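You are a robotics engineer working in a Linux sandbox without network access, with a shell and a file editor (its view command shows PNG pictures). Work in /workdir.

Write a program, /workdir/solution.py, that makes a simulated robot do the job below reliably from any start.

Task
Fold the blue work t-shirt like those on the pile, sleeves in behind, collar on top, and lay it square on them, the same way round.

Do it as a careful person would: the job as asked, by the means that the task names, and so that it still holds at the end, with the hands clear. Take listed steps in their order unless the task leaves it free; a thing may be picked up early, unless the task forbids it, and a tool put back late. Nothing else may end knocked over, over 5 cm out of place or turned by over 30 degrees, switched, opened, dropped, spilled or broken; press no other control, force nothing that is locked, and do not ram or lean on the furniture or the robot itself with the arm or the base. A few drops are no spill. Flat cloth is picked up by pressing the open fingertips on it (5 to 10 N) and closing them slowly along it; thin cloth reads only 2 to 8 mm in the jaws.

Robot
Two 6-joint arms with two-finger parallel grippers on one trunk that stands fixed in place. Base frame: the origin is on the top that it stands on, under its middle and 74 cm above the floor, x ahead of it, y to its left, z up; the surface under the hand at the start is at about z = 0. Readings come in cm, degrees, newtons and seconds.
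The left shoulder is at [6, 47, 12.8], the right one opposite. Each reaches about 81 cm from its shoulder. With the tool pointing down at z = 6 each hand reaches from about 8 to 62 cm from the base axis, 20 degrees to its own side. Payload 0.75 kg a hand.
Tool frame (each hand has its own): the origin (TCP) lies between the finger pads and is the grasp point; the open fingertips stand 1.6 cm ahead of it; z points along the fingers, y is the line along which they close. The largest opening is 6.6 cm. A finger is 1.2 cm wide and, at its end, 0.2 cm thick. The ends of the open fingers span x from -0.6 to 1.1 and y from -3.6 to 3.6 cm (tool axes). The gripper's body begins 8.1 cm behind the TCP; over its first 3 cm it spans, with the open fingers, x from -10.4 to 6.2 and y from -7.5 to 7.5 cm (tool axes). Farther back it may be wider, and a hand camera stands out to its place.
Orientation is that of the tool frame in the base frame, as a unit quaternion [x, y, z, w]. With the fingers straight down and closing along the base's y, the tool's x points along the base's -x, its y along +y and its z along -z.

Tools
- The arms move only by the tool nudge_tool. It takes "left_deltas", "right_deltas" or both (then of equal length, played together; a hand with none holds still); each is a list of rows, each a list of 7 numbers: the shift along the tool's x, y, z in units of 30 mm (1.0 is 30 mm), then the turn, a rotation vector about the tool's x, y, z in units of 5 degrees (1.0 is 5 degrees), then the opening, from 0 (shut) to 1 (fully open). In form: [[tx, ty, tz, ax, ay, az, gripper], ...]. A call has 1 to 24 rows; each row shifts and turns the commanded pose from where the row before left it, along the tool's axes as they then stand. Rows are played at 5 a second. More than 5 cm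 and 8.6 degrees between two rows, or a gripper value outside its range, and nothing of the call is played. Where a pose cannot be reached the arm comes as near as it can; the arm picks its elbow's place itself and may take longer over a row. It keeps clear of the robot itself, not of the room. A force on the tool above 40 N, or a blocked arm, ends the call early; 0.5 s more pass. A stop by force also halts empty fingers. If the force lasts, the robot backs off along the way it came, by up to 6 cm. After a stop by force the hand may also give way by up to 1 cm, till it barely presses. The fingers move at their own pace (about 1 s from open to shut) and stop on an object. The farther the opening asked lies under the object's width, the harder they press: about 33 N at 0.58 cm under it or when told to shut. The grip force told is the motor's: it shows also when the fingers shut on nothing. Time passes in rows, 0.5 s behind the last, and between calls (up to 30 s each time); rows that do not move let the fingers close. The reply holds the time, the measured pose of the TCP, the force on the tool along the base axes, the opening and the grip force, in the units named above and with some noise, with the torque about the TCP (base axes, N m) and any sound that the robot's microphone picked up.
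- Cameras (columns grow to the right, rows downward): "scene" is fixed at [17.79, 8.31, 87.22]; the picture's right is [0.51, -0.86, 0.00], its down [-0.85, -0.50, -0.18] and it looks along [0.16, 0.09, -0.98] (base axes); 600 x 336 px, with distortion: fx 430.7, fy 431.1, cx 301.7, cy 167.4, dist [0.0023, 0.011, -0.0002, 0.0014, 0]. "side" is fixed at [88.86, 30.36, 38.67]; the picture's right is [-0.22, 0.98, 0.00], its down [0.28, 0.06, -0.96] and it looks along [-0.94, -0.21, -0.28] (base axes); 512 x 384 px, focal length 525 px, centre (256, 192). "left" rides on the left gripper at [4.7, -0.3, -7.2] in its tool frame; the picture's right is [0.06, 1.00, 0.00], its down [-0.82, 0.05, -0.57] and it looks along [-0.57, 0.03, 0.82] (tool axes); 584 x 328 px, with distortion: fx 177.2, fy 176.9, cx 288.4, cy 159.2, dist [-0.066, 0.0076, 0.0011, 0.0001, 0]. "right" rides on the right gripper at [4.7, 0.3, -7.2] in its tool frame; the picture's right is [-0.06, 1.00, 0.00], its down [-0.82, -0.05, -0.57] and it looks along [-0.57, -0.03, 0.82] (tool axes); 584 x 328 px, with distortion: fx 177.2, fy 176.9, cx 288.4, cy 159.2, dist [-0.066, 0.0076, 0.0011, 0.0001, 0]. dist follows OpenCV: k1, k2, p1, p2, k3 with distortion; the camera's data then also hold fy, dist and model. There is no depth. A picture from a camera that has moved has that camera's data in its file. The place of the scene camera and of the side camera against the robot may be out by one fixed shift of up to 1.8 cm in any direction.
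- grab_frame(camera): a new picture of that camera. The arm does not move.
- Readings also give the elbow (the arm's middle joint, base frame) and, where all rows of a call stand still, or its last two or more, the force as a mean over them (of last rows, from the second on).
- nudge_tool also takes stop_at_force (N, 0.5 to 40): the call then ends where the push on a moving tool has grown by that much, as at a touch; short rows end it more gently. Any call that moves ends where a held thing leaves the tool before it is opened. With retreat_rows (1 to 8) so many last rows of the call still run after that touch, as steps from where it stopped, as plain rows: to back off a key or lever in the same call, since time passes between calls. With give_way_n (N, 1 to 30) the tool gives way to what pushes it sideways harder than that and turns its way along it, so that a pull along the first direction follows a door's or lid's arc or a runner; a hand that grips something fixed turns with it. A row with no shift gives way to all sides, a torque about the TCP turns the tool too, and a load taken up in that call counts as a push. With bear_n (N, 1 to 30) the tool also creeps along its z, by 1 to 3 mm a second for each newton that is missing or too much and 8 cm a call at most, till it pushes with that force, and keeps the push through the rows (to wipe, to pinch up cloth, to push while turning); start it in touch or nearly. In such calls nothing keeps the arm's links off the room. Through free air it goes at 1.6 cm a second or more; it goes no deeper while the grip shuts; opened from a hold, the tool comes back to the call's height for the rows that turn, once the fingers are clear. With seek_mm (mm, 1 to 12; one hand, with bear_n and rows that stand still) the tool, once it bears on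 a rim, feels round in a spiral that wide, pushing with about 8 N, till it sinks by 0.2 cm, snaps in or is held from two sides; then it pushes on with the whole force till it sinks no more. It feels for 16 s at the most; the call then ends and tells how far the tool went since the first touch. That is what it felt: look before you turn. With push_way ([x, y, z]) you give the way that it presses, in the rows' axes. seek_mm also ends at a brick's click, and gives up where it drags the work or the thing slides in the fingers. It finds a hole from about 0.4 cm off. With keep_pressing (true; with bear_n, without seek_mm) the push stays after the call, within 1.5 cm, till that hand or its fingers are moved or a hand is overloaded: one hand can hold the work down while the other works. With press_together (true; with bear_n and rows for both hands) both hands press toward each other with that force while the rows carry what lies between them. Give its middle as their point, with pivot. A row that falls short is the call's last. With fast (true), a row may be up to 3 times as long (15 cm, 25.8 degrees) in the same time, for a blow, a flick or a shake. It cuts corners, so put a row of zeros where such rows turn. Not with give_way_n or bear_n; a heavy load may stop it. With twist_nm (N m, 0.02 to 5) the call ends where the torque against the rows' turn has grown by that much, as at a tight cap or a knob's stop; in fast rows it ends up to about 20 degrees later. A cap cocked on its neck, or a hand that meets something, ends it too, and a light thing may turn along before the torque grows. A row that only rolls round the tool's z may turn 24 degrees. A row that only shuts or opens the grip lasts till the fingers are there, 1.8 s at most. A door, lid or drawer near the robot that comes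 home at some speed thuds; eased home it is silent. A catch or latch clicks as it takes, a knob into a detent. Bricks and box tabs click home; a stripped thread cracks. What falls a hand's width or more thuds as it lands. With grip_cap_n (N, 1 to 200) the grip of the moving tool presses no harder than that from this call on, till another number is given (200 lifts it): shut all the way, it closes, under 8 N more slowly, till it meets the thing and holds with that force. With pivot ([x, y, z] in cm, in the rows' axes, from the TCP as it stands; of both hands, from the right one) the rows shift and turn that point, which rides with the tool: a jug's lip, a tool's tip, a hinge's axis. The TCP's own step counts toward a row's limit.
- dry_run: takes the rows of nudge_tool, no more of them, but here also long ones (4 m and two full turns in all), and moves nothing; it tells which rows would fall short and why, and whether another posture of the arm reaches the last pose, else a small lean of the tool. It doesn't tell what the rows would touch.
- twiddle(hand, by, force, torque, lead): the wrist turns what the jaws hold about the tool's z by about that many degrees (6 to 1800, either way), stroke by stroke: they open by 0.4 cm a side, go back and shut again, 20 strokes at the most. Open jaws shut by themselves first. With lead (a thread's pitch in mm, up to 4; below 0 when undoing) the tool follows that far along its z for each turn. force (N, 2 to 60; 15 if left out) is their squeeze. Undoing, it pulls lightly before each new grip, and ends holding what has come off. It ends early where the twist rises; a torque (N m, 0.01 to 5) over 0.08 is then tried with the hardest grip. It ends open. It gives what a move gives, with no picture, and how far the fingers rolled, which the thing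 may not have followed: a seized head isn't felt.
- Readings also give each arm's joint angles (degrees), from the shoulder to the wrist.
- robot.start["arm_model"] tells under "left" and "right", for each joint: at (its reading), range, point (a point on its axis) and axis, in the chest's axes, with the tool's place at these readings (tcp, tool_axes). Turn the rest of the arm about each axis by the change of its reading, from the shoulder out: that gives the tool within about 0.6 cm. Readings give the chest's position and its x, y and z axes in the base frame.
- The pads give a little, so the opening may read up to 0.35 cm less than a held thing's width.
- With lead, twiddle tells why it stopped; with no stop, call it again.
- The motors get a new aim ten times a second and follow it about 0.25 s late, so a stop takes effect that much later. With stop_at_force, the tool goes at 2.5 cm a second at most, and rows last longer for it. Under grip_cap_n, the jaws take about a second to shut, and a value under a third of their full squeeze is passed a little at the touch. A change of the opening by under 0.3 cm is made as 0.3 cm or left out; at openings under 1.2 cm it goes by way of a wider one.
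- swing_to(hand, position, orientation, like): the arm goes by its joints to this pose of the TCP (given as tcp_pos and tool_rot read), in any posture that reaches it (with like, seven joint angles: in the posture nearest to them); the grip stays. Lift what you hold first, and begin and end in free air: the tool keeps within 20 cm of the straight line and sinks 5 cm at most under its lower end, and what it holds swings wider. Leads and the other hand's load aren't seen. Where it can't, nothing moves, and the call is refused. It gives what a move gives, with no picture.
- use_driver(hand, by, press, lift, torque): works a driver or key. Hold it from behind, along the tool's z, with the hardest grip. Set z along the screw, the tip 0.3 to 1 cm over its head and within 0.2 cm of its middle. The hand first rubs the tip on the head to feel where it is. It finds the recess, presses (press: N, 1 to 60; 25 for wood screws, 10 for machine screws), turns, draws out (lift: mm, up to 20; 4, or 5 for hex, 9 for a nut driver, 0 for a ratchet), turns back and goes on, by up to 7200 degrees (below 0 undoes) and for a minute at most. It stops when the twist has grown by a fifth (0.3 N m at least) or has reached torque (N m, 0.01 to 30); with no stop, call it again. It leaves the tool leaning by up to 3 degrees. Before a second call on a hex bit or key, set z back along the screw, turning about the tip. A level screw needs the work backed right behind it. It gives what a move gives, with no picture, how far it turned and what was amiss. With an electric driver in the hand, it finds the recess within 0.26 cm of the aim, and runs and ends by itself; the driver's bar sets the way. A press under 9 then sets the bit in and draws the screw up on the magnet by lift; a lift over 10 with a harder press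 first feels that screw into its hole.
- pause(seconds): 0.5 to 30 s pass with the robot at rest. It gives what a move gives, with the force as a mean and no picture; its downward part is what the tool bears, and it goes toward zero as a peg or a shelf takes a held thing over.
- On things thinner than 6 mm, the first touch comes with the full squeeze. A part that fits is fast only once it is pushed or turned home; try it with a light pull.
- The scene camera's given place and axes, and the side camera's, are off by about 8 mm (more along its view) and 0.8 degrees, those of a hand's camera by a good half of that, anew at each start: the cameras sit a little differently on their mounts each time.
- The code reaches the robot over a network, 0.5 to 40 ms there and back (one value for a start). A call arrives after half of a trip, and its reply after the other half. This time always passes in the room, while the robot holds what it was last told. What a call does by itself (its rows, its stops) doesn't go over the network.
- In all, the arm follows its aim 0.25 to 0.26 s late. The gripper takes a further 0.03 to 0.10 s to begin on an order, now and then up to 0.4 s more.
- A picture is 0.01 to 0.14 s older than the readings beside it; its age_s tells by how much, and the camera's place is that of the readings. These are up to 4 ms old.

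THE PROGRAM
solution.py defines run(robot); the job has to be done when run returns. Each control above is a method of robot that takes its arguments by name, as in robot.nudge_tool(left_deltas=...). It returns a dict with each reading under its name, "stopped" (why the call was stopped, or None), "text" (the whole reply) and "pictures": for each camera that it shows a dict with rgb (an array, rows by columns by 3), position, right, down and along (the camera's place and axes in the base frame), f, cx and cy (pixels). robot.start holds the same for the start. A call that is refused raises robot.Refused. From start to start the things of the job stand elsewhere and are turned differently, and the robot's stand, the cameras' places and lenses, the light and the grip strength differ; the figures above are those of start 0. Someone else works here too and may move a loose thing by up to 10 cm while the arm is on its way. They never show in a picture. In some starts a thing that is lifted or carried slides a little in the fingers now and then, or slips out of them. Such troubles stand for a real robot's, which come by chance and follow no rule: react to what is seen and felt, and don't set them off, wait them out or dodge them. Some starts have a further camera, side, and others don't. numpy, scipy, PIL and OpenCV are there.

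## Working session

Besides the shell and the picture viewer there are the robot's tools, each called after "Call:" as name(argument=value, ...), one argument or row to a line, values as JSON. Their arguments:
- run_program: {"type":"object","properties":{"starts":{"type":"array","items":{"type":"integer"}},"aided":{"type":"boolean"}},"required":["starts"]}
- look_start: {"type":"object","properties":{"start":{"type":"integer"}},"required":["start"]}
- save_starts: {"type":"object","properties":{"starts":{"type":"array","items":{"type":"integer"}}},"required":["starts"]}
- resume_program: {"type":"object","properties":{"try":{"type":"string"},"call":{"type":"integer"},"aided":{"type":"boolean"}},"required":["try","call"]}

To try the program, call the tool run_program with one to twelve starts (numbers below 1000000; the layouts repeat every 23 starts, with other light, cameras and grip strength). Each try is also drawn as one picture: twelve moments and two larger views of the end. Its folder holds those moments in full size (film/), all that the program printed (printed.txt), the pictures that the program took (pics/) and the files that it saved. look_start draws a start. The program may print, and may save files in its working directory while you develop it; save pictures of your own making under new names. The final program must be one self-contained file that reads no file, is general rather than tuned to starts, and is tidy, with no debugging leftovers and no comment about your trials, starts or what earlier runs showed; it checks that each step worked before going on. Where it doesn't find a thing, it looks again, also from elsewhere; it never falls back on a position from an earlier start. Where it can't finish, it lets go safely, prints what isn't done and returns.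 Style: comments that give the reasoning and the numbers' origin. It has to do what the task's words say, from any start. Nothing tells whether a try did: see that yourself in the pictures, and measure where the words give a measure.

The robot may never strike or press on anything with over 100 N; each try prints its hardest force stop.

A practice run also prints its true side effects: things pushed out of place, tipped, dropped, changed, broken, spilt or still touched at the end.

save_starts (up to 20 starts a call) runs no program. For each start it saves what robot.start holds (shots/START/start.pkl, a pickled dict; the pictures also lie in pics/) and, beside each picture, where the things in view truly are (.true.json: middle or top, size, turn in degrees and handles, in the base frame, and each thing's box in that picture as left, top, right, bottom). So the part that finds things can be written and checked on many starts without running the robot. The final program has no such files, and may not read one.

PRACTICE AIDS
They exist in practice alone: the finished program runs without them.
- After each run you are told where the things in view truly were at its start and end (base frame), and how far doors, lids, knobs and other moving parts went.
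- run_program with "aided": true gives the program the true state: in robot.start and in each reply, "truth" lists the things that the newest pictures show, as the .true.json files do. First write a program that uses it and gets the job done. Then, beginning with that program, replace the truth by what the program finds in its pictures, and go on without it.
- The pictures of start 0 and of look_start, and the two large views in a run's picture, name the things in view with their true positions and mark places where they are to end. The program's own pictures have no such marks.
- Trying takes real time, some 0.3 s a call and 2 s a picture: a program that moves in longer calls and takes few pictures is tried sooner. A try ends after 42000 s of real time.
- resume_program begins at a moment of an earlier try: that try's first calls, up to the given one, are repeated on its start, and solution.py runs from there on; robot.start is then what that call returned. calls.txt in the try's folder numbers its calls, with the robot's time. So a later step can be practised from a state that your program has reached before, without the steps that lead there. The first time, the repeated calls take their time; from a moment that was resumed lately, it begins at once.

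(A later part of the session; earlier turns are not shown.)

View /workdir/out/t.png

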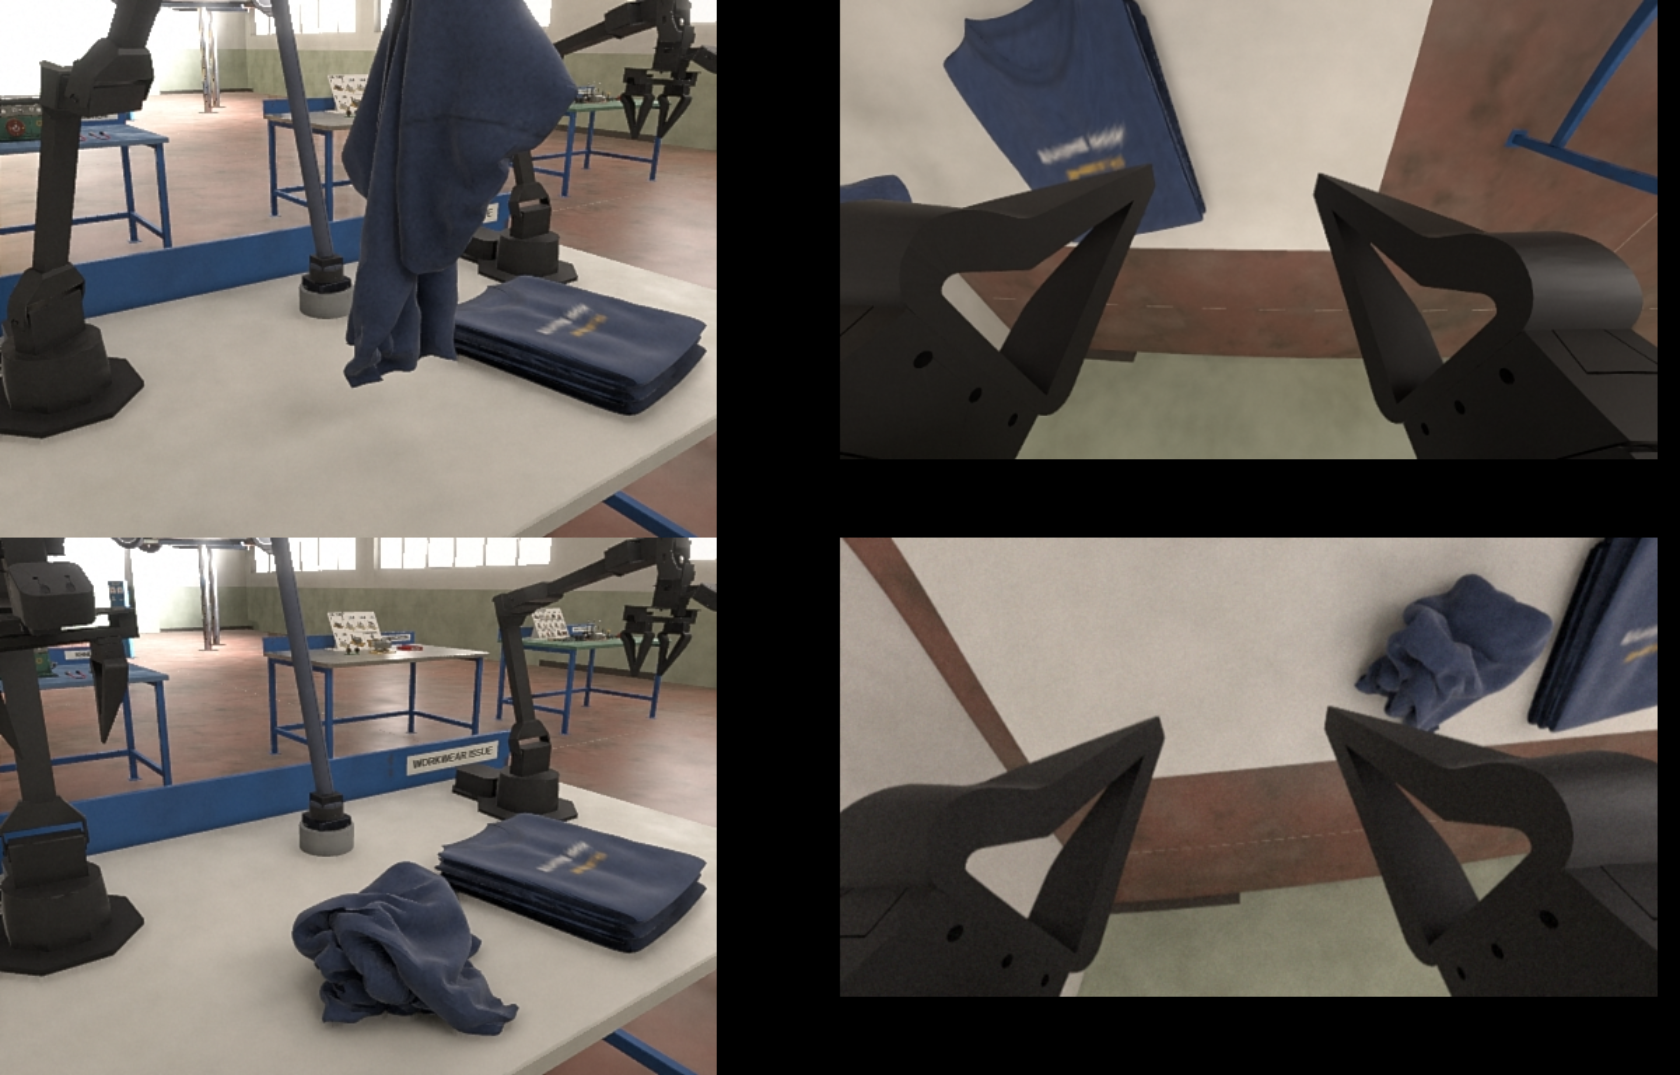

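View /workdir/out/ov3.png

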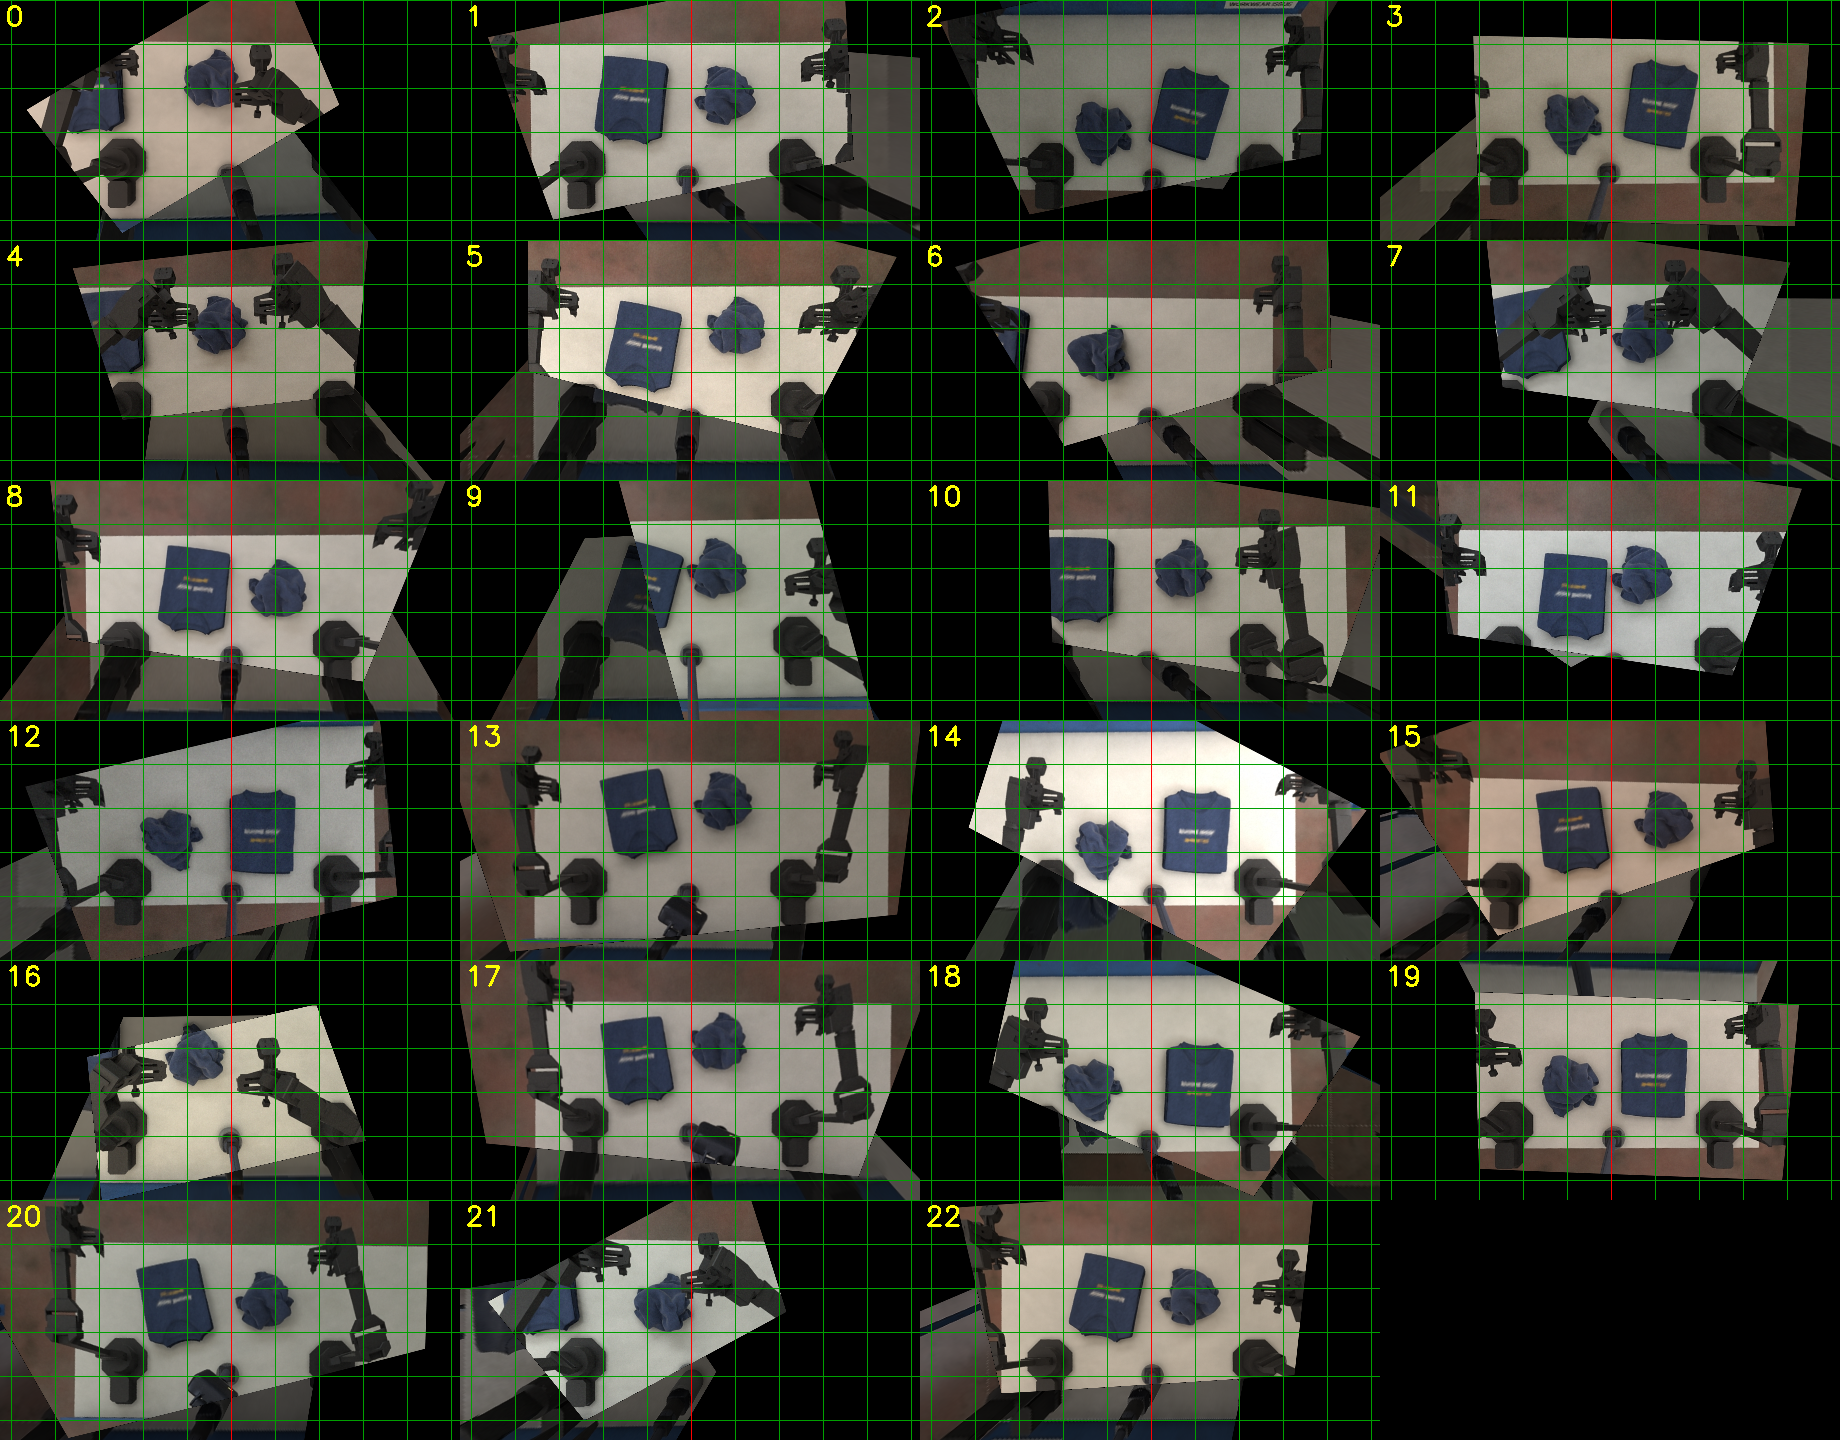

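```bash
cd /workdir; mkdir -p src; cat > src/xlib.py <<'E'
"""experiment helpers"""
import time, os, pickle, numpy as np, cv2
from scipy.spatial.transform import Rotation as Rot
H=('left','right')
SH={'left':np.array([6,47,12.8]),'right':np.array([6,-47,12.8])}
DOWN=Rot.from_quat([0,1,0,0])
def rot(yaw,tilt,roll=0.):
    return Rot.from_euler('ZY',[yaw,-tilt],degrees=True)*DOWN*Rot.from_euler('z',roll,degrees=True)
def az(h,p):
    d=np.array(p[:2])-SH[h][:2]; return float(np.degrees(np.arctan2(d[1],d[0])))
def ik(h,pose):
    R=rot(*pose[3:6]); w=np.array(pose[:3])-19.97*R.apply([0,0,1])-SH[h]
    a=np.arctan2(w[1],w[0]); r=np.hypot(w[0],w[1]); d=np.hypot(r,w[2]); L1,L2=30.58,30.0
    dd=min(d,L1+L2-1e-6)
    up=np.degrees(np.arctan2(r,w[2])-np.arccos((L1*L1+dd*dd-L2*L2)/(2*L1*dd)))
    bend=180-np.degrees(np.arccos((L1*L1+L2*L2-dd*dd)/(2*L1*L2)))
    F=rot(np.degrees(a),180-up-bend)
    j5,j6,j7=(F.inv()*R).as_euler('ZYZ',degrees=True)
    return np.array([np.degrees(a),up-11.23,bend+11.23,j5,j6,j7]),d
class A:
    def __init__(s,robot,verbose=True):
        s.r=robot; s.last=robot.start; s.verbose=verbose; s.t0=time.time()
        s.pose={}; s.R={}
        for h in H: s.sync(h)
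        s.g={h:1. if s.last[h+'_opening']>3 else 0. for h in H}
        s.truth=robot.start.get('truth')
    def sync(s,h):
        R=Rot.from_quat(s.last[h+'_tool_rot']); s.R[h]=R
        z=R.apply([0,0,1]); y=R.apply([0,1,0])
        tilt=np.degrees(np.arccos(-z[2]))
        if tilt<8: yaw=np.degrees(np.arctan2(-y[0],y[1])); tilt=0;roll=0
        else:
            yaw=np.degrees(np.arctan2(z[1],z[0])); roll=np.degrees((rot(yaw,tilt).inv()*R).as_rotvec()[2])
        s.pose[h]=np.array([*s.last[h+'_tcp_pos'],yaw,tilt,roll])
    def play(s,paths,**kw):
        n=max(len(p) for p in paths.values()); rows={}; fast=False
        for h,p in paths.items():
            p=list(p)+[p[-1]]*(n-len(p)); rows[h]=[]
            for q in p:
                R=rot(*q[3:6]); d=s.R[h].inv().apply(q[:3]-s.pose[h][:3]); rv=np.degrees((s.R[h].inv()*R).as_rotvec())
                fast|=np.linalg.norm(d)>4.95 or np.linalg.norm(rv)>8.5
                rows[h].append([float(v) for v in (*(d/3),*(rv/5),q[6])]); s.R[h]=R; s.pose[h]=np.array(q[:6]); s.g[h]=q[6]
                if ik(h,q)[1]>60.5: print('  far!',h,np.round(q,1))
        if fast: kw['fast']=True
        for i in range(0,n,24):
            t=time.time()
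            s.last=s.r.nudge_tool(**{h+'_deltas':r[i:i+24] for h,r in rows.items()},**kw)
            L=s.last
            print(f"t={L['time']} wall={time.time()-t:.0f}/{time.time()-s.t0:.0f} n={n} {kw} stop={L['stopped']}")
            for h in rows: print('   ',h,np.round(s.pose[h],1).tolist(),'err',np.round(L[h+'_tcp_pos']-s.pose[h][:3],2).tolist(),np.round(np.degrees((Rot.from_quat(L[h+'_tool_rot'])*s.R[h].inv()).as_rotvec()),1).tolist(),'F',L[h+'_contact_force'],L.get(h+'_mean force',''),'open',L[h+'_opening'])
            ex=[l for l in L['text'].split('\n') if not l.startswith(('left','right','time','chest'))]
            if ex: print('    >>',ex)
            if L['stopped']:
                for h in rows: s.sync(h)
                break
    def go(s,*ways,step=9.,turn=18.,**kw):
        """ways: dicts hand->pose(6)[+grip], optional 'n'"""
        hs=[h for h in H if any(h in w for w in ways)]
        cur={h:np.r_[s.pose[h],s.g[h]] for h in hs}; paths={h:[] for h in hs}
        for w in ways:
            nx={}
            for h in hs:
                q=cur[h].copy()
                for i,v in enumerate(w.get(h,[])):
                    if v is not None: q[i]=v
                nx[h]=q
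            n=w.get('n') or int(np.ceil(max(1,*[max(np.linalg.norm((nx[h]-cur[h])[:3])/step,np.linalg.norm((nx[h]-cur[h])[3:6])/turn) for h in hs])))
            for h in hs: paths[h]+=[cur[h]+(nx[h]-cur[h])*(i+1)/n for i in range(n)]
            cur=nx
        s.play(paths,**kw)
    def grip(s,g,hands,n=1,**kw):
        s.go({**{h:[None]*6+[g] for h in hands},'n':n},**kw)
    def look(s,*cams):
        out={}
        for c in cams:
            r=s.r.grab_frame(camera=c); out[c]=r['pictures'][c]
            for t in r.get('truth',[]):
                if t['name'].startswith('blue'): s.tee=t
        if hasattr(s,'tee'): print('  tee',{k:v for k,v in s.tee.items() if k not in('name','corners')})
        return out
E
cat > solution.py <<'E'
import sys,os; sys.path.insert(0,'/workdir/src')
from xlib import *
def run(robot):
    a=A(robot); a.look('scene')
    c=np.array(a.tee['centre']); p=np.array(a.tee['own_corners'][1])
    h,o=('right','left') if c[1]<10 else ('left','right'); sg=-1 if h=='right' else 1
    d=(c-p)[:2]; d/=np.linalg.norm(d); p=p[:2]+1.5*d
    y=az(h,p)
    a.go({h:[*p,20,y,20,0,.7]},{h:[*p,3]})
    a.go({h:[*p,1.2],'n':2},bear_n=6)
    a.grip(0,[h],n=2,bear_n=6)
    a.go({h:[*p,25]},{h:[40,sg*22,68,az(h,[40,sg*22]),95]},step=7)
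    a.go({o:[36,-sg*25,35,az(o,[40,sg*22]),110]})
    a.look('scene','side',o)
    q=np.array(a.tee['own_corners'][0]); y=az(o,q); u=np.array([np.cos(np.radians(y)),np.sin(np.radians(y)),0])
    a.go({o:[*(q-10*u),y,90]})
    a.look('scene','side',o)
    q=np.array(a.tee['own_corners'][0])
    a.go({o:[*(q+1*u+[0,0,1])]},step=4)
    a.look(o)
    a.grip(0,[o])
    a.look('scene','side',o)
    a.go({h:[42,sg*28,62,az(h,[42,sg*28]),90],o:[42,-sg*14,62,az(o,[42,-sg*14]),90]},{'n':4},step=6)
    a.look('scene','side',o)
E
```

```text
(no output)
```

Call:
run_program(
  starts=[13,17,20,12],
  aided=true,
)

```text
start 13: the program ran to its end; ended at 24 s after 23 calls; force stops 0; side effects: work tee is still touched; picture: runs/004_start13/film.png
truly, at the start (base frame, cm): blue work t-shirt middle [40.6, -16.0, 4.4], its own corners (two of the hem, then the upper outer ends) [[41.9, -22.9, 0.1], [41.3, -1.9, 0.9], [46.7, -10.6, 0.1], [45.7, -14.4, 0.1]], the middle of its top edge [47.8, -8.9, 0.1], 14% lying open; folded blue t-shirt middle [34.8, 21.8, 4.9], turned 102.0 degrees; folded blue t-shirt middle [34.1, 21.0, 2.9], turned 103.0 degrees; folded blue t-shirt middle [34.4, 21.5, 0.9], turned 101.0 degrees
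truly, at the end (base frame, cm): blue work t-shirt middle [43.7, -21.2, 21.4], its own corners (two of the hem, then the upper outer ends) [[44.1, -26.9, 20.9], [41.2, -22.3, 66.7], [43.6, -20.6, 12.7], [49.2, -13.4, 0.1]], the middle of its top edge [43.2, -31.5, 0.2], 9% lying open
ar_n': 6} stop=None
    right [41.2, -3.4, 1.2, 51.1, 20.0, 0.0] err [0.96, 0.06, 0.65] [0.4, -1.4, -0.4] F [-0.9, -2.6, 10.5] [-1.54, -4.43, 9.49] open 0.29
t=11.9 wall=25/109 n=11 {'fast': True} stop=None
    right [40.0, -22.0, 68.0, 36.3, 95.0, 0.0] err [-0.41, 0.74, -0.78] [-1.1, 0.7, 0.0] F [-5.8, -3.3, -12.6]  open 0.27
t=14.2 wall=14/123 n=8 {'fast': True} stop=None
    left [36.0, 25.0, 35.0, -63.8, 110.0, 0.0] err [-0.23, -0.1, -0.22] [1.3, -0.2, 0.1] F [-1.4, -0.1, 2.3]  open 6.6
  tee {'centre': [42.7, -21.3, 21.3], 'top_z': 68.1, 'own_corners': [[44.0, -25.5, 22.3], [40.3, -21.4, 68.1], [43.7, -21.9, 9.5], [49.7, -12.8, 0.1]], 'lies_open': 0.1, 'neck': [43.3, -32.9, 0.2]}
t=15.8 wall=9/134 n=5 {'fast': True} stop=None
    left [39.4, -16.6, 22.3, -62.3, 90.0, 0.0] err [-0.29, 0.12, -0.97] [-0.1, 2.3, -1.2] F [-6.6, 14.5, 1.2]  open 6.6
  tee {'centre': [43.0, -22.1, 21.4], 'top_z': 68.1, 'own_corners': [[45.3, -26.5, 22.5], [40.3, -21.4, 68.1], [44.2, -22.3, 9.7], [49.6, -12.8, 0.1]], 'lies_open': 0.09, 'neck': [43.3, -32.9, 0.2]}
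  far! left [ 44.2 -24.7  23.2 -62.3  90.    0.    1. ]
  far! left [ 45.8 -27.4  23.5 -62.3  90.    0.    1. ]
t=17.2 wall=8/144 n=4 {} stop=None
    left [45.8, -27.4, 23.5, -62.3, 90.0, 0.0] err [-2.56, 4.39, -1.68] [0.1, 2.3, 0.5] F [-10.6, 24.2, 0.4]  open 6.6
  tee {'centre': [44.2, -23.9, 21.8], 'top_z': 68.1, 'own_corners': [[47.9, -28.2, 23.0], [40.3, -21.4, 68.1], [47.0, -25.0, 10.3], [48.9, -13.3, 0.4]], 'lies_open': 0.09, 'neck': [43.4, -32.9, 0.2]}
  far! left [ 45.8 -27.4  23.5 -62.3  90.    0.    0. ]
t=22.7 wall=49/193 n=1 {} stop=None
    left [45.8, -27.4, 23.5, -62.3, 90.0, 0.0] err [-2.59, 4.3, -1.63] [0.7, 0.6, 0.5] F [0.1, -2.7, 2.8] [-1.44, 3.66, 2.55] open 0.68
  tee {'centre': [44.3, -23.9, 21.8], 'top_z': 68.2, 'own_corners': [[48.2, -29.2, 23.3], [40.3, -21.4, 68.2], [46.6, -24.9, 10.3], [48.9, -13.3, 0.2]], 'lies_open': 0.09, 'neck': [43.4, -32.7, 0.2]}
  far! left [ 45.4 -23.2  27.4 -60.4  90.    0.    0. ]
t=23.7 wall=8/203 n=14 {'fast': True} stop=None
    left [42.0, 14.0, 62.0, -42.5, 90.0, 0.0] err [1.18, -32.34, -37.62] [2.1, 1.9, -18.3] F [11.2, -26.2, -1.5]  open 0.68
    right [42.0, -28.0, 62.0, 27.8, 90.0, 0.0] err [-1.64, 5.73, 4.17] [1.1, -3.0, 7.1] F [7.3, 7.4, 16.0]  open 0.27
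  tee {'centre': [43.7, -21.2, 21.5], 'top_z': 66.7, 'own_corners': [[44.0, -26.9, 20.9], [41.2, -22.3, 66.7], [43.6, -20.6, 12.7], [49.2, -13.4, 0.1]], 'lies_open': 0.09, 'neck': [43.2, -31.5, 0.2]}

start 17: the program ran to its end; ended at 16 s after 23 calls; force stops 2, the hardest at 48 N; side effects: tee pile was pushed out of place; work tee is still touched; picture: runs/004_start17/film.png
truly, at the start (base frame, cm): blue work t-shirt middle [39.8, -12.8, 4.4], its own corners (two of the hem, then the upper outer ends) [[37.9, -19.5, 0.1], [46.6, -0.4, 0.8], [47.6, -10.6, 0.1], [45.0, -13.5, 0.1]], the middle of its top edge [49.4, -9.6, 0.1], 14% lying open; folded blue t-shirt middle [31.7, 23.7, 4.9], turned 98.0 degrees; folded blue t-shirt middle [30.9, 22.5, 2.9], turned 99.0 degrees; folded blue t-shirt middle [31.3, 22.9, 0.9], turned 96.0 degrees
truly, at the end (base frame, cm): blue work t-shirt middle [40.4, -10.2, 8.9], its own corners (two of the hem, then the upper outer ends) [[37.7, -19.2, 0.1], [47.0, -3.9, 19.9], [39.6, -4.3, 8.5], [45.8, -14.2, 0.1]], the middle of its top edge [43.8, -7.6, 8.4], 12% lying open; folded blue t-shirt middle [35.5, 12.4, 4.9], turned 101.0 degrees; folded blue t-shirt middle [34.7, 11.7, 2.9], turned 102.0 degrees; folded blue t-shirt middle [35.1, 12.1, 0.9], turned 99.0 degrees
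d one']
  tee {'centre': [40.2, -12.5, 5.1], 'top_z': 19.5, 'own_corners': [[37.9, -19.4, 0.1], [47.4, -1.8, 19.2], [48.4, -7.9, 2.3], [45.0, -13.5, 0.1]], 'lies_open': 0.14, 'neck': [49.5, -9.3, 0.2]}
t=11.8 wall=15/98 n=6 {} stop=stopped in row 5 (left hand): the force on the tool passed its limit at 40 N (the readings are from after the stop); the commanded pose is now the measured one
    left [38.3, -20.3, 1.1, -65.4, 95.9, 0.2] err [0.5, 9.41, 11.77] [-6.7, -2.6, 0.8] F [5.2, -12.0, -2.4]  open 6.6
    >> ['the left wrist leant on something, up to 45 N', 'hardest press of base, trunk or arm so far: 44 N', 'stops so far: 2, the hardest at 40 N', 'stopped in row 5 (left hand): the force on the tool passed its limit at 40 N (the readings are from after the stop); the commanded pose is now the measured one']
  tee {'centre': [41.3, -13.8, 5.1], 'top_z': 18.7, 'own_corners': [[37.9, -19.5, 0.1], [47.5, -1.8, 18.5], [48.7, -9.2, 0.7], [45.8, -14.2, 0.1]], 'lies_open': 0.13, 'neck': [51.3, -11.3, 0.1]}
t=14.2 wall=25/124 n=1 {} stop=None
    left [38.8, -10.9, 12.9, -64.6, 103.1, -0.3] err [-0.08, 0.11, 0.08] [-0.1, 0.1, -0.2] F [5.1, -9.0, -0.7] [5.45, -10.76, -0.09] open 0.34
    >> ['the left wrist leant on something, up to 6 N', 'hardest press of base, trunk or arm so far: 44 N', 'stops so far: 2, the hardest at 40 N']
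  tee {'centre': [41.4, -13.7, 5.0], 'top_z': 18.4, 'own_corners': [[37.9, -19.5, 0.1], [47.5, -1.8, 18.1], [49.2, -9.8, 0.2], [45.8, -14.2, 0.1]], 'lies_open': 0.13, 'neck': [51.4, -11.2, 0.2]}
t=15.8 wall=20/146 n=14 {'fast': True} stop=stopped in row 6 (left hand): the force on the tool passed its limit at 48 N (the readings are from after the stop); the commanded pose is now the measured one
    left [42.0, 14.0, 62.0, -42.5, 90.0, -0.3] err [-4.01, -17.85, -36.38] [-0.8, -1.1, -17.3] F [1.3, -5.0, 2.3]  open 0.34
    right [42.0, -28.0, 62.0, 27.8, 90.0, 0.0] err [3.75, 23.65, -40.95] [-46.0, 56.6, 15.1] F [-14.1, -16.0, -8.5]  open 0.19
    >> ['the left wrist leant on something, up to 5 N', 'hardest press of base, trunk or arm so far: 44 N', 'stops so far: 3, the hardest at 48 N', 'stopped in row 6 (left hand): the force on the tool passed its limit at 48 N (the readings are from after the stop); the commanded pose is now the measured one']
  tee {'centre': [40.4, -10.2, 8.9], 'top_z': 27.3, 'own_corners': [[37.7, -19.2, 0.1], [47.0, -3.9, 19.9], [39.6, -4.3, 8.5], [45.8, -14.2, 0.1]], 'lies_open': 0.12, 'neck': [43.8, -7.6, 8.4]}

start 20: the program ran to its end; ended at 16 s after 23 calls; force stops 0; side effects: work tee is still touched; picture: runs/004_start20/film.png
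truly, at the start (base frame, cm): blue work t-shirt middle [32.1, -16.7, 4.4], its own corners (two of the hem, then the upper outer ends) [[32.4, -23.7, 0.1], [34.6, -2.8, 0.8], [38.9, -12.1, 0.1], [37.3, -15.8, 0.1]], the middle of its top edge [40.2, -10.7, 0.1], 14% lying open; folded blue t-shirt middle [30.9, 23.5, 4.9], turned 102.0 degrees; folded blue t-shirt middle [30.1, 22.7, 2.9], turned 103.0 degrees; folded blue t-shirt middle [30.4, 23.2, 0.9], turned 101.0 degrees
truly, at the end (base frame, cm): blue work t-shirt middle [42.0, -22.3, 20.3], its own corners (two of the hem, then the upper outer ends) [[46.5, -24.1, 20.1], [40.6, -22.5, 67.0], [43.7, -23.0, 8.4], [43.2, -14.2, 0.1]], the middle of its top edge [50.9, -25.9, 0.2], 9% lying open
, 56.4, 20.0, 0.0] err [0.34, 0.3, 0.14] [-0.0, -0.6, -0.3] F [-0.1, -0.9, 8.9]  open 4.64
t=4.8 wall=26/37 n=2 {'bear_n': 6} stop=None
    right [34.3, -4.3, 1.2, 56.4, 20.0, 0.0] err [1.76, -0.56, 0.09] [0.1, -1.0, -1.6] F [2.7, -3.0, 12.1] [2.92, -3.05, 10.64] open 0.23
t=7.6 wall=25/62 n=11 {'fast': True} stop=None
    right [40.0, -22.0, 68.0, 36.3, 95.0, 0.0] err [-0.07, 0.31, -0.98] [-0.7, 0.8, 0.1] F [-6.5, -5.0, -16.3]  open 0.23
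t=9.9 wall=11/73 n=8 {'fast': True} stop=None
    left [36.0, 25.0, 35.0, -63.8, 110.0, 0.0] err [-0.12, 0.07, 0.02] [0.6, -0.5, -0.1] F [1.4, -1.1, 5.2]  open 6.61
  tee {'centre': [41.2, -21.5, 21.3], 'top_z': 68.3, 'own_corners': [[44.4, -23.4, 21.7], [39.8, -21.8, 68.3], [42.2, -21.6, 9.8], [42.4, -14.2, 0.1]], 'lies_open': 0.08, 'neck': [50.3, -24.4, 0.2]}
t=11.6 wall=8/83 n=5 {'fast': True} stop=None
    left [39.6, -14.6, 21.7, -61.4, 90.0, 0.0] err [0.15, 0.17, -0.82] [0.8, 1.0, -1.0] F [-8.0, 14.7, 0.5]  open 6.61
  tee {'centre': [41.3, -21.7, 21.4], 'top_z': 68.4, 'own_corners': [[44.6, -23.3, 21.7], [39.8, -21.8, 68.4], [42.3, -22.0, 9.8], [42.4, -14.2, 0.1]], 'lies_open': 0.08, 'neck': [50.3, -24.4, 0.2]}
  far! left [ 45.1 -24.2  22.7 -61.4  90.    0.    1. ]
t=12.8 wall=7/91 n=3 {} stop=None
    left [45.1, -24.2, 22.7, -61.4, 90.0, 0.0] err [-0.99, 2.08, -1.16] [1.3, -0.1, 0.2] F [-1.1, 27.0, 1.6]  open 6.61
  tee {'centre': [43.0, -23.8, 21.7], 'top_z': 68.4, 'own_corners': [[47.4, -25.0, 22.2], [39.8, -21.8, 68.4], [45.7, -25.8, 10.1], [42.4, -14.3, 0.1]], 'lies_open': 0.09, 'neck': [51.7, -26.0, 0.2]}
  far! left [ 45.1 -24.2  22.7 -61.4  90.    0.    0. ]
t=14.9 wall=13/105 n=1 {} stop=None
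    left [45.1, -24.2, 22.7, -61.4, 90.0, 0.0] err [-0.96, 2.04, -1.14] [1.4, -0.1, 0.3] F [-0.4, 11.0, 1.3] [-0.25, 14.82, 1.71] open 0.0
  tee {'centre': [42.8, -23.0, 21.6], 'top_z': 68.4, 'own_corners': [[48.0, -23.1, 21.9], [39.7, -21.8, 68.4], [47.2, -24.5, 10.2], [42.4, -14.3, 0.1]], 'lies_open': 0.09, 'neck': [51.4, -25.9, 0.2]}
t=16.0 wall=7/113 n=14 {'fast': True} stop=None
    left [42.0, 14.0, 62.0, -42.5, 90.0, 0.0] err [2.06, -31.82, -37.45] [1.8, 1.6, -17.3] F [13.7, -24.5, -1.3]  open 0.0
    right [42.0, -28.0, 62.0, 27.8, 90.0, 0.0] err [-1.29, 5.65, 3.78] [1.5, -2.9, 7.1] F [9.6, 7.8, 16.7]  open 0.23
  tee {'centre': [42.0, -22.3, 20.3], 'top_z': 67.0, 'own_corners': [[46.5, -24.1, 20.1], [40.6, -22.5, 67.0], [43.7, -23.0, 8.4], [43.2, -14.2, 0.1]], 'lies_open': 0.09, 'neck': [50.9, -25.9, 0.2]}

start 12: the program ran to its end; ended at 25 s after 23 calls; force stops 0; side effects: work tee is still touched; picture: runs/004_start12/film.png
truly, at the start (base frame, cm): blue work t-shirt middle [24.9, 26.9, 4.4], its own corners (two of the hem, then the upper outer ends) [[23.2, 33.7, 0.1], [25.1, 12.8, 0.8], [19.2, 21.1, 0.1], [20.0, 25.0, 0.1]], the middle of its top edge [18.2, 19.4, 0.1], 13% lying open; folded blue t-shirt middle [27.1, -13.5, 4.9], turned -92.0 degrees; folded blue t-shirt middle [28.4, -13.0, 2.9], turned -91.0 degrees; folded blue t-shirt middle [27.8, -13.9, 0.9], turned -94.0 degrees
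truly, at the end (base frame, cm): blue work t-shirt middle [42.0, 18.7, 20.8], its own corners (two of the hem, then the upper outer ends) [[40.8, -0.6, 38.9], [42.3, 24.3, 63.9], [42.5, 21.9, 8.0], [26.7, 14.5, 0.5]], the middle of its top edge [44.0, 36.3, 0.2], 17% lying open; folded blue t-shirt middle [27.1, -13.5, 4.9], turned -92.0 degrees; folded blue t-shirt middle [28.4, -13.0, 2.9], turned -91.0 degrees; folded blue t-shirt middle [27.8, -13.9, 0.9], turned -94.0 degrees
.0] err [0.18, -0.14, 0.61] [0.3, -0.4, -0.1] F [0.8, -2.2, 4.5]  open 4.6
t=2.7 wall=10/14 n=2 {'bear_n': 6} stop=None
    left [25.1, 14.3, 1.2, -59.7, 20.0, 0.0] err [0.51, -0.64, 0.96] [-1.0, -1.3, -0.4] F [-1.3, 0.9, 18.2]  open 4.6
t=9.7 wall=71/86 n=2 {'bear_n': 6} stop=None
    left [25.1, 14.3, 1.2, -59.7, 20.0, 0.0] err [0.93, -0.31, 1.0] [-0.9, -1.2, 0.1] F [1.8, 0.1, 8.6] [1.89, 0.55, 10.2] open 0.31
t=12.6 wall=27/113 n=11 {'fast': True} stop=None
    left [40.0, 22.0, 68.0, -36.3, 95.0, 0.0] err [-0.05, -0.29, -0.27] [0.6, 0.9, -0.1] F [-7.7, 5.2, -16.1]  open 0.27
t=14.8 wall=14/127 n=8 {'fast': True} stop=None
    right [36.0, -25.0, 35.0, 63.8, 110.0, 0.0] err [-0.16, -0.07, -0.42] [-1.4, 0.4, 0.0] F [-8.8, -2.4, -1.9]  open 6.59
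  tee {'centre': [39.6, 21.0, 22.3], 'top_z': 68.5, 'own_corners': [[35.6, 13.0, 21.9], [40.6, 21.2, 67.5], [41.1, 21.7, 11.6], [26.7, 18.1, 0.3]], 'lies_open': 0.1, 'neck': [43.9, 36.3, 0.2]}
t=16.2 wall=7/137 n=4 {'fast': True} stop=None
    right [31.2, 4.0, 21.9, 63.7, 90.0, 0.0] err [0.18, -2.22, 0.42] [0.8, 0.5, 0.7] F [-4.4, -9.6, 0.0]  open 6.59
  tee {'centre': [39.7, 21.0, 22.3], 'top_z': 68.5, 'own_corners': [[35.4, 13.1, 22.0], [40.6, 21.2, 67.5], [41.2, 21.3, 11.6], [26.7, 18.1, 0.3]], 'lies_open': 0.1, 'neck': [43.9, 36.3, 0.2]}
t=17.5 wall=6/145 n=3 {} stop=None
    right [35.8, 14.0, 23.0, 63.7, 90.0, 0.0] err [0.54, -2.51, 0.44] [0.7, 0.7, 0.3] F [-6.6, -12.6, -0.1]  open 6.59
  tee {'centre': [39.6, 21.0, 22.3], 'top_z': 68.6, 'own_corners': [[35.5, 14.0, 21.8], [40.6, 21.2, 67.5], [41.2, 21.4, 11.6], [26.7, 18.1, 0.3]], 'lies_open': 0.1, 'neck': [43.9, 36.3, 0.2]}
t=23.1 wall=49/195 n=1 {} stop=None
    right [35.8, 14.0, 23.0, 63.7, 90.0, 0.0] err [0.55, -2.3, 0.47] [0.7, 0.8, 0.5] F [-3.4, -6.6, 1.3] [-4.39, -9.2, 0.83] open 0.35
  tee {'centre': [39.6, 21.1, 22.3], 'top_z': 68.6, 'own_corners': [[37.6, 12.7, 21.7], [40.6, 21.2, 67.6], [41.1, 21.4, 11.7], [26.7, 18.1, 0.3]], 'lies_open': 0.1, 'neck': [43.9, 36.3, 0.2]}
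t=25.1 wall=14/211 n=13 {'fast': True} stop=None
    left [42.0, 28.0, 62.0, -27.8, 90.0, 0.0] err [-0.39, -3.25, 2.3] [-0.4, -1.1, -3.9] F [8.1, -5.6, 14.0]  open 0.27
    right [42.0, -14.0, 62.0, 42.5, 90.0, 0.0] err [-1.96, 12.06, -20.86] [0.6, 2.2, 10.9] F [3.2, 3.6, -5.0]  open 0.35
  tee {'centre': [42.0, 18.7, 20.8], 'top_z': 64.9, 'own_corners': [[40.8, -0.6, 38.9], [42.3, 24.3, 63.9], [42.5, 21.9, 8.0], [26.7, 14.5, 0.5]], 'lies_open': 0.17, 'neck': [44.0, 36.3, 0.2]}
```

```bash
cd /workdir; ls -la --time-style=full-iso runs/*/solution.py runs/*/film.png
```

```text
-rw-r--r-- 1 agent agent 893574 1970-01-01 00:00:00.000000000 +0000 runs/003_start13/film.png
-rw-r--r-- 1 agent agent   1959 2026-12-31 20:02:31.486671335 +0000 runs/003_start13/solution.py
-rw-r--r-- 1 agent agent 946099 1970-01-01 00:00:00.000000000 +0000 runs/004_start12/film.png
-rw-r--r-- 1 agent agent   1039 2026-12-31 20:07:40.094427058 +0000 runs/004_start12/solution.py
-rw-r--r-- 1 agent agent 889809 1970-01-01 00:00:00.000000000 +0000 runs/004_start13/film.png
-rw-r--r-- 1 agent agent   1039 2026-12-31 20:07:40.191303787 +0000 runs/004_start13/solution.py
-rw-r--r-- 1 agent agent 790557 1970-01-01 00:00:00.000000000 +0000 runs/004_start17/film.png
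-rw-r--r-- 1 agent agent   1039 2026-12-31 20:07:40.351212952 +0000 runs/004_start17/solution.py
-rw-r--r-- 1 agent agent 775045 1970-01-01 00:00:00.000000000 +0000 runs/004_start20/film.png
-rw-r--r-- 1 agent agent   1039 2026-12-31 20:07:39.662036409 +0000 runs/004_start20/solution.py
```

```bash
cd /workdir; head -14 runs/004_start17/printed.txt | cut -c1-420; echo; head -8 runs/004_start13/printed.txt | cut -c1-300; python3 -c "
import cv2,numpy as np,glob
a=[cv2.imread(sorted(glob.glob(f'runs/004_start{s}/pics/*_{c}.png'))[k]) for s,c,k in [(12,'scene',2),(12,'side',1),(12,'right',1),(13,'scene',2),(13,'side',1),(13,'left',1),(20,'scene',2),(20,'side',1),(20,'left',2)]]
a=[cv2.copyMakeBorder(x,0,384-x.shape[0],0,600-x.shape[1],0) for x in a]
cv2.imwrite('out/t.png',np.vstack([np.hstack(a[:3]),np.hstack(a[3:6]),np.hstack(a[6:])]))"
```

```text
  tee {'centre': [39.8, -12.8, 4.4], 'top_z': 11.7, 'own_corners': [[37.9, -19.5, 0.1], [46.6, -0.4, 0.8], [47.6, -10.6, 0.1], [45.0, -13.5, 0.1]], 'lies_open': 0.14, 'neck': [49.4, -9.6, 0.1]}
t=2.0 wall=3/4 n=7 {'fast': True} stop=None
    right [45.9, -1.7, 3.0, 48.6, 20.0, 0.0] err [0.44, -0.31, -0.07] [-0.3, -0.1, -0.2] F [2.6, 2.1, 3.7]  open 4.65
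t=2.9 wall=9/13 n=2 {'bear_n': 6} stop=None
    right [45.9, -1.7, 1.2, 48.6, 20.0, 0.0] err [0.89, 0.25, 1.08] [1.3, -1.3, -0.3] F [-6.2, -7.8, 17.6]  open 4.65
t=4.8 wall=21/34 n=2 {'bear_n': 6} stop=None
    right [45.9, -1.7, 1.2, 48.6, 20.0, 0.0] err [0.05, 1.0, 1.09] [1.4, -1.2, 0.4] F [8.0, 11.2, 10.0] [6.91, 10.72, 10.43] open 0.19
  far! right [45.9 -1.7 25.  48.6 20.   0.   0. ]
t=6.5 wall=15/48 n=11 {'fast': True} stop=None
    right [40.0, -22.0, 68.0, 36.3, 95.0, 0.0] err [6.18, 19.88, -46.11] [-51.5, 56.0, 10.2] F [-6.7, -7.5, -2.0]  open 0.19
t=8.6 wall=17/65 n=8 {'fast': True} stop=None
    left [36.0, 25.0, 35.0, -63.8, 110.0, 0.0] err [-0.09, -0.09, 0.12] [1.2, -0.9, -0.1] F [1.8, 0.6, 4.1]  open 6.6
  tee {'centre': [40.2, -12.6, 5.3], 'top_z': 20.2, 'own_corners': [[37.9, -19.4, 0.1], [47.3, -1.8, 20.0], [48.4, -7.8, 3.1], [45.0, -13.5, 0.1]], 'lies_open': 0.14, 'neck': [49.4, -9.0, 0.3]}
t=10.3 wall=14/80 n=6 {'fast': True} stop=stopped in row 6 (left hand): the arm was blocked (hand on something outside); the commanded pose is now the measured one

  tee {'centre': [40.6, -16.0, 4.4], 'top_z': 11.7, 'own_corners': [[41.9, -22.9, 0.1], [41.3, -1.9, 0.9], [46.7, -10.6, 0.1], [45.7, -14.4, 0.1]], 'lies_open': 0.14, 'neck': [47.8, -8.9, 0.1]}
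t=2.2 wall=4/4 n=8 {'fast': True} stop=None
    right [41.2, -3.4, 3.0, 51.1, 20.0, 0.0] err [-0.11, 0.2, 0.28] [-0.7, -0.4, 0.1] F [2.3, 1.7, 4.2]  open 4.6
t=3.1 wall=10/15 n=2 {'bear_n': 6} stop=None
    right [41.2, -3.4, 1.2, 51.1, 20.0, 0.0] err [0.28, 0.67, 0.77] [0.5, -1.4, 0.2] F [-2.2, -1.4, 14.2]  open 4.59
t=9.2 wall=70/85 n=2 {'bear_n': 6} stop=None
    right [41.2, -3.4, 1.2, 51.1, 20.0, 0.0] err [0.96, 0.06, 0.65] [0.4, -1.4, -0.4] F [-0.9, -2.6, 10.5] [-1.54, -4.43, 9.49] open 0.29
t=11.9 wall=25/109 n=11 {'fast': True} stop=None
```

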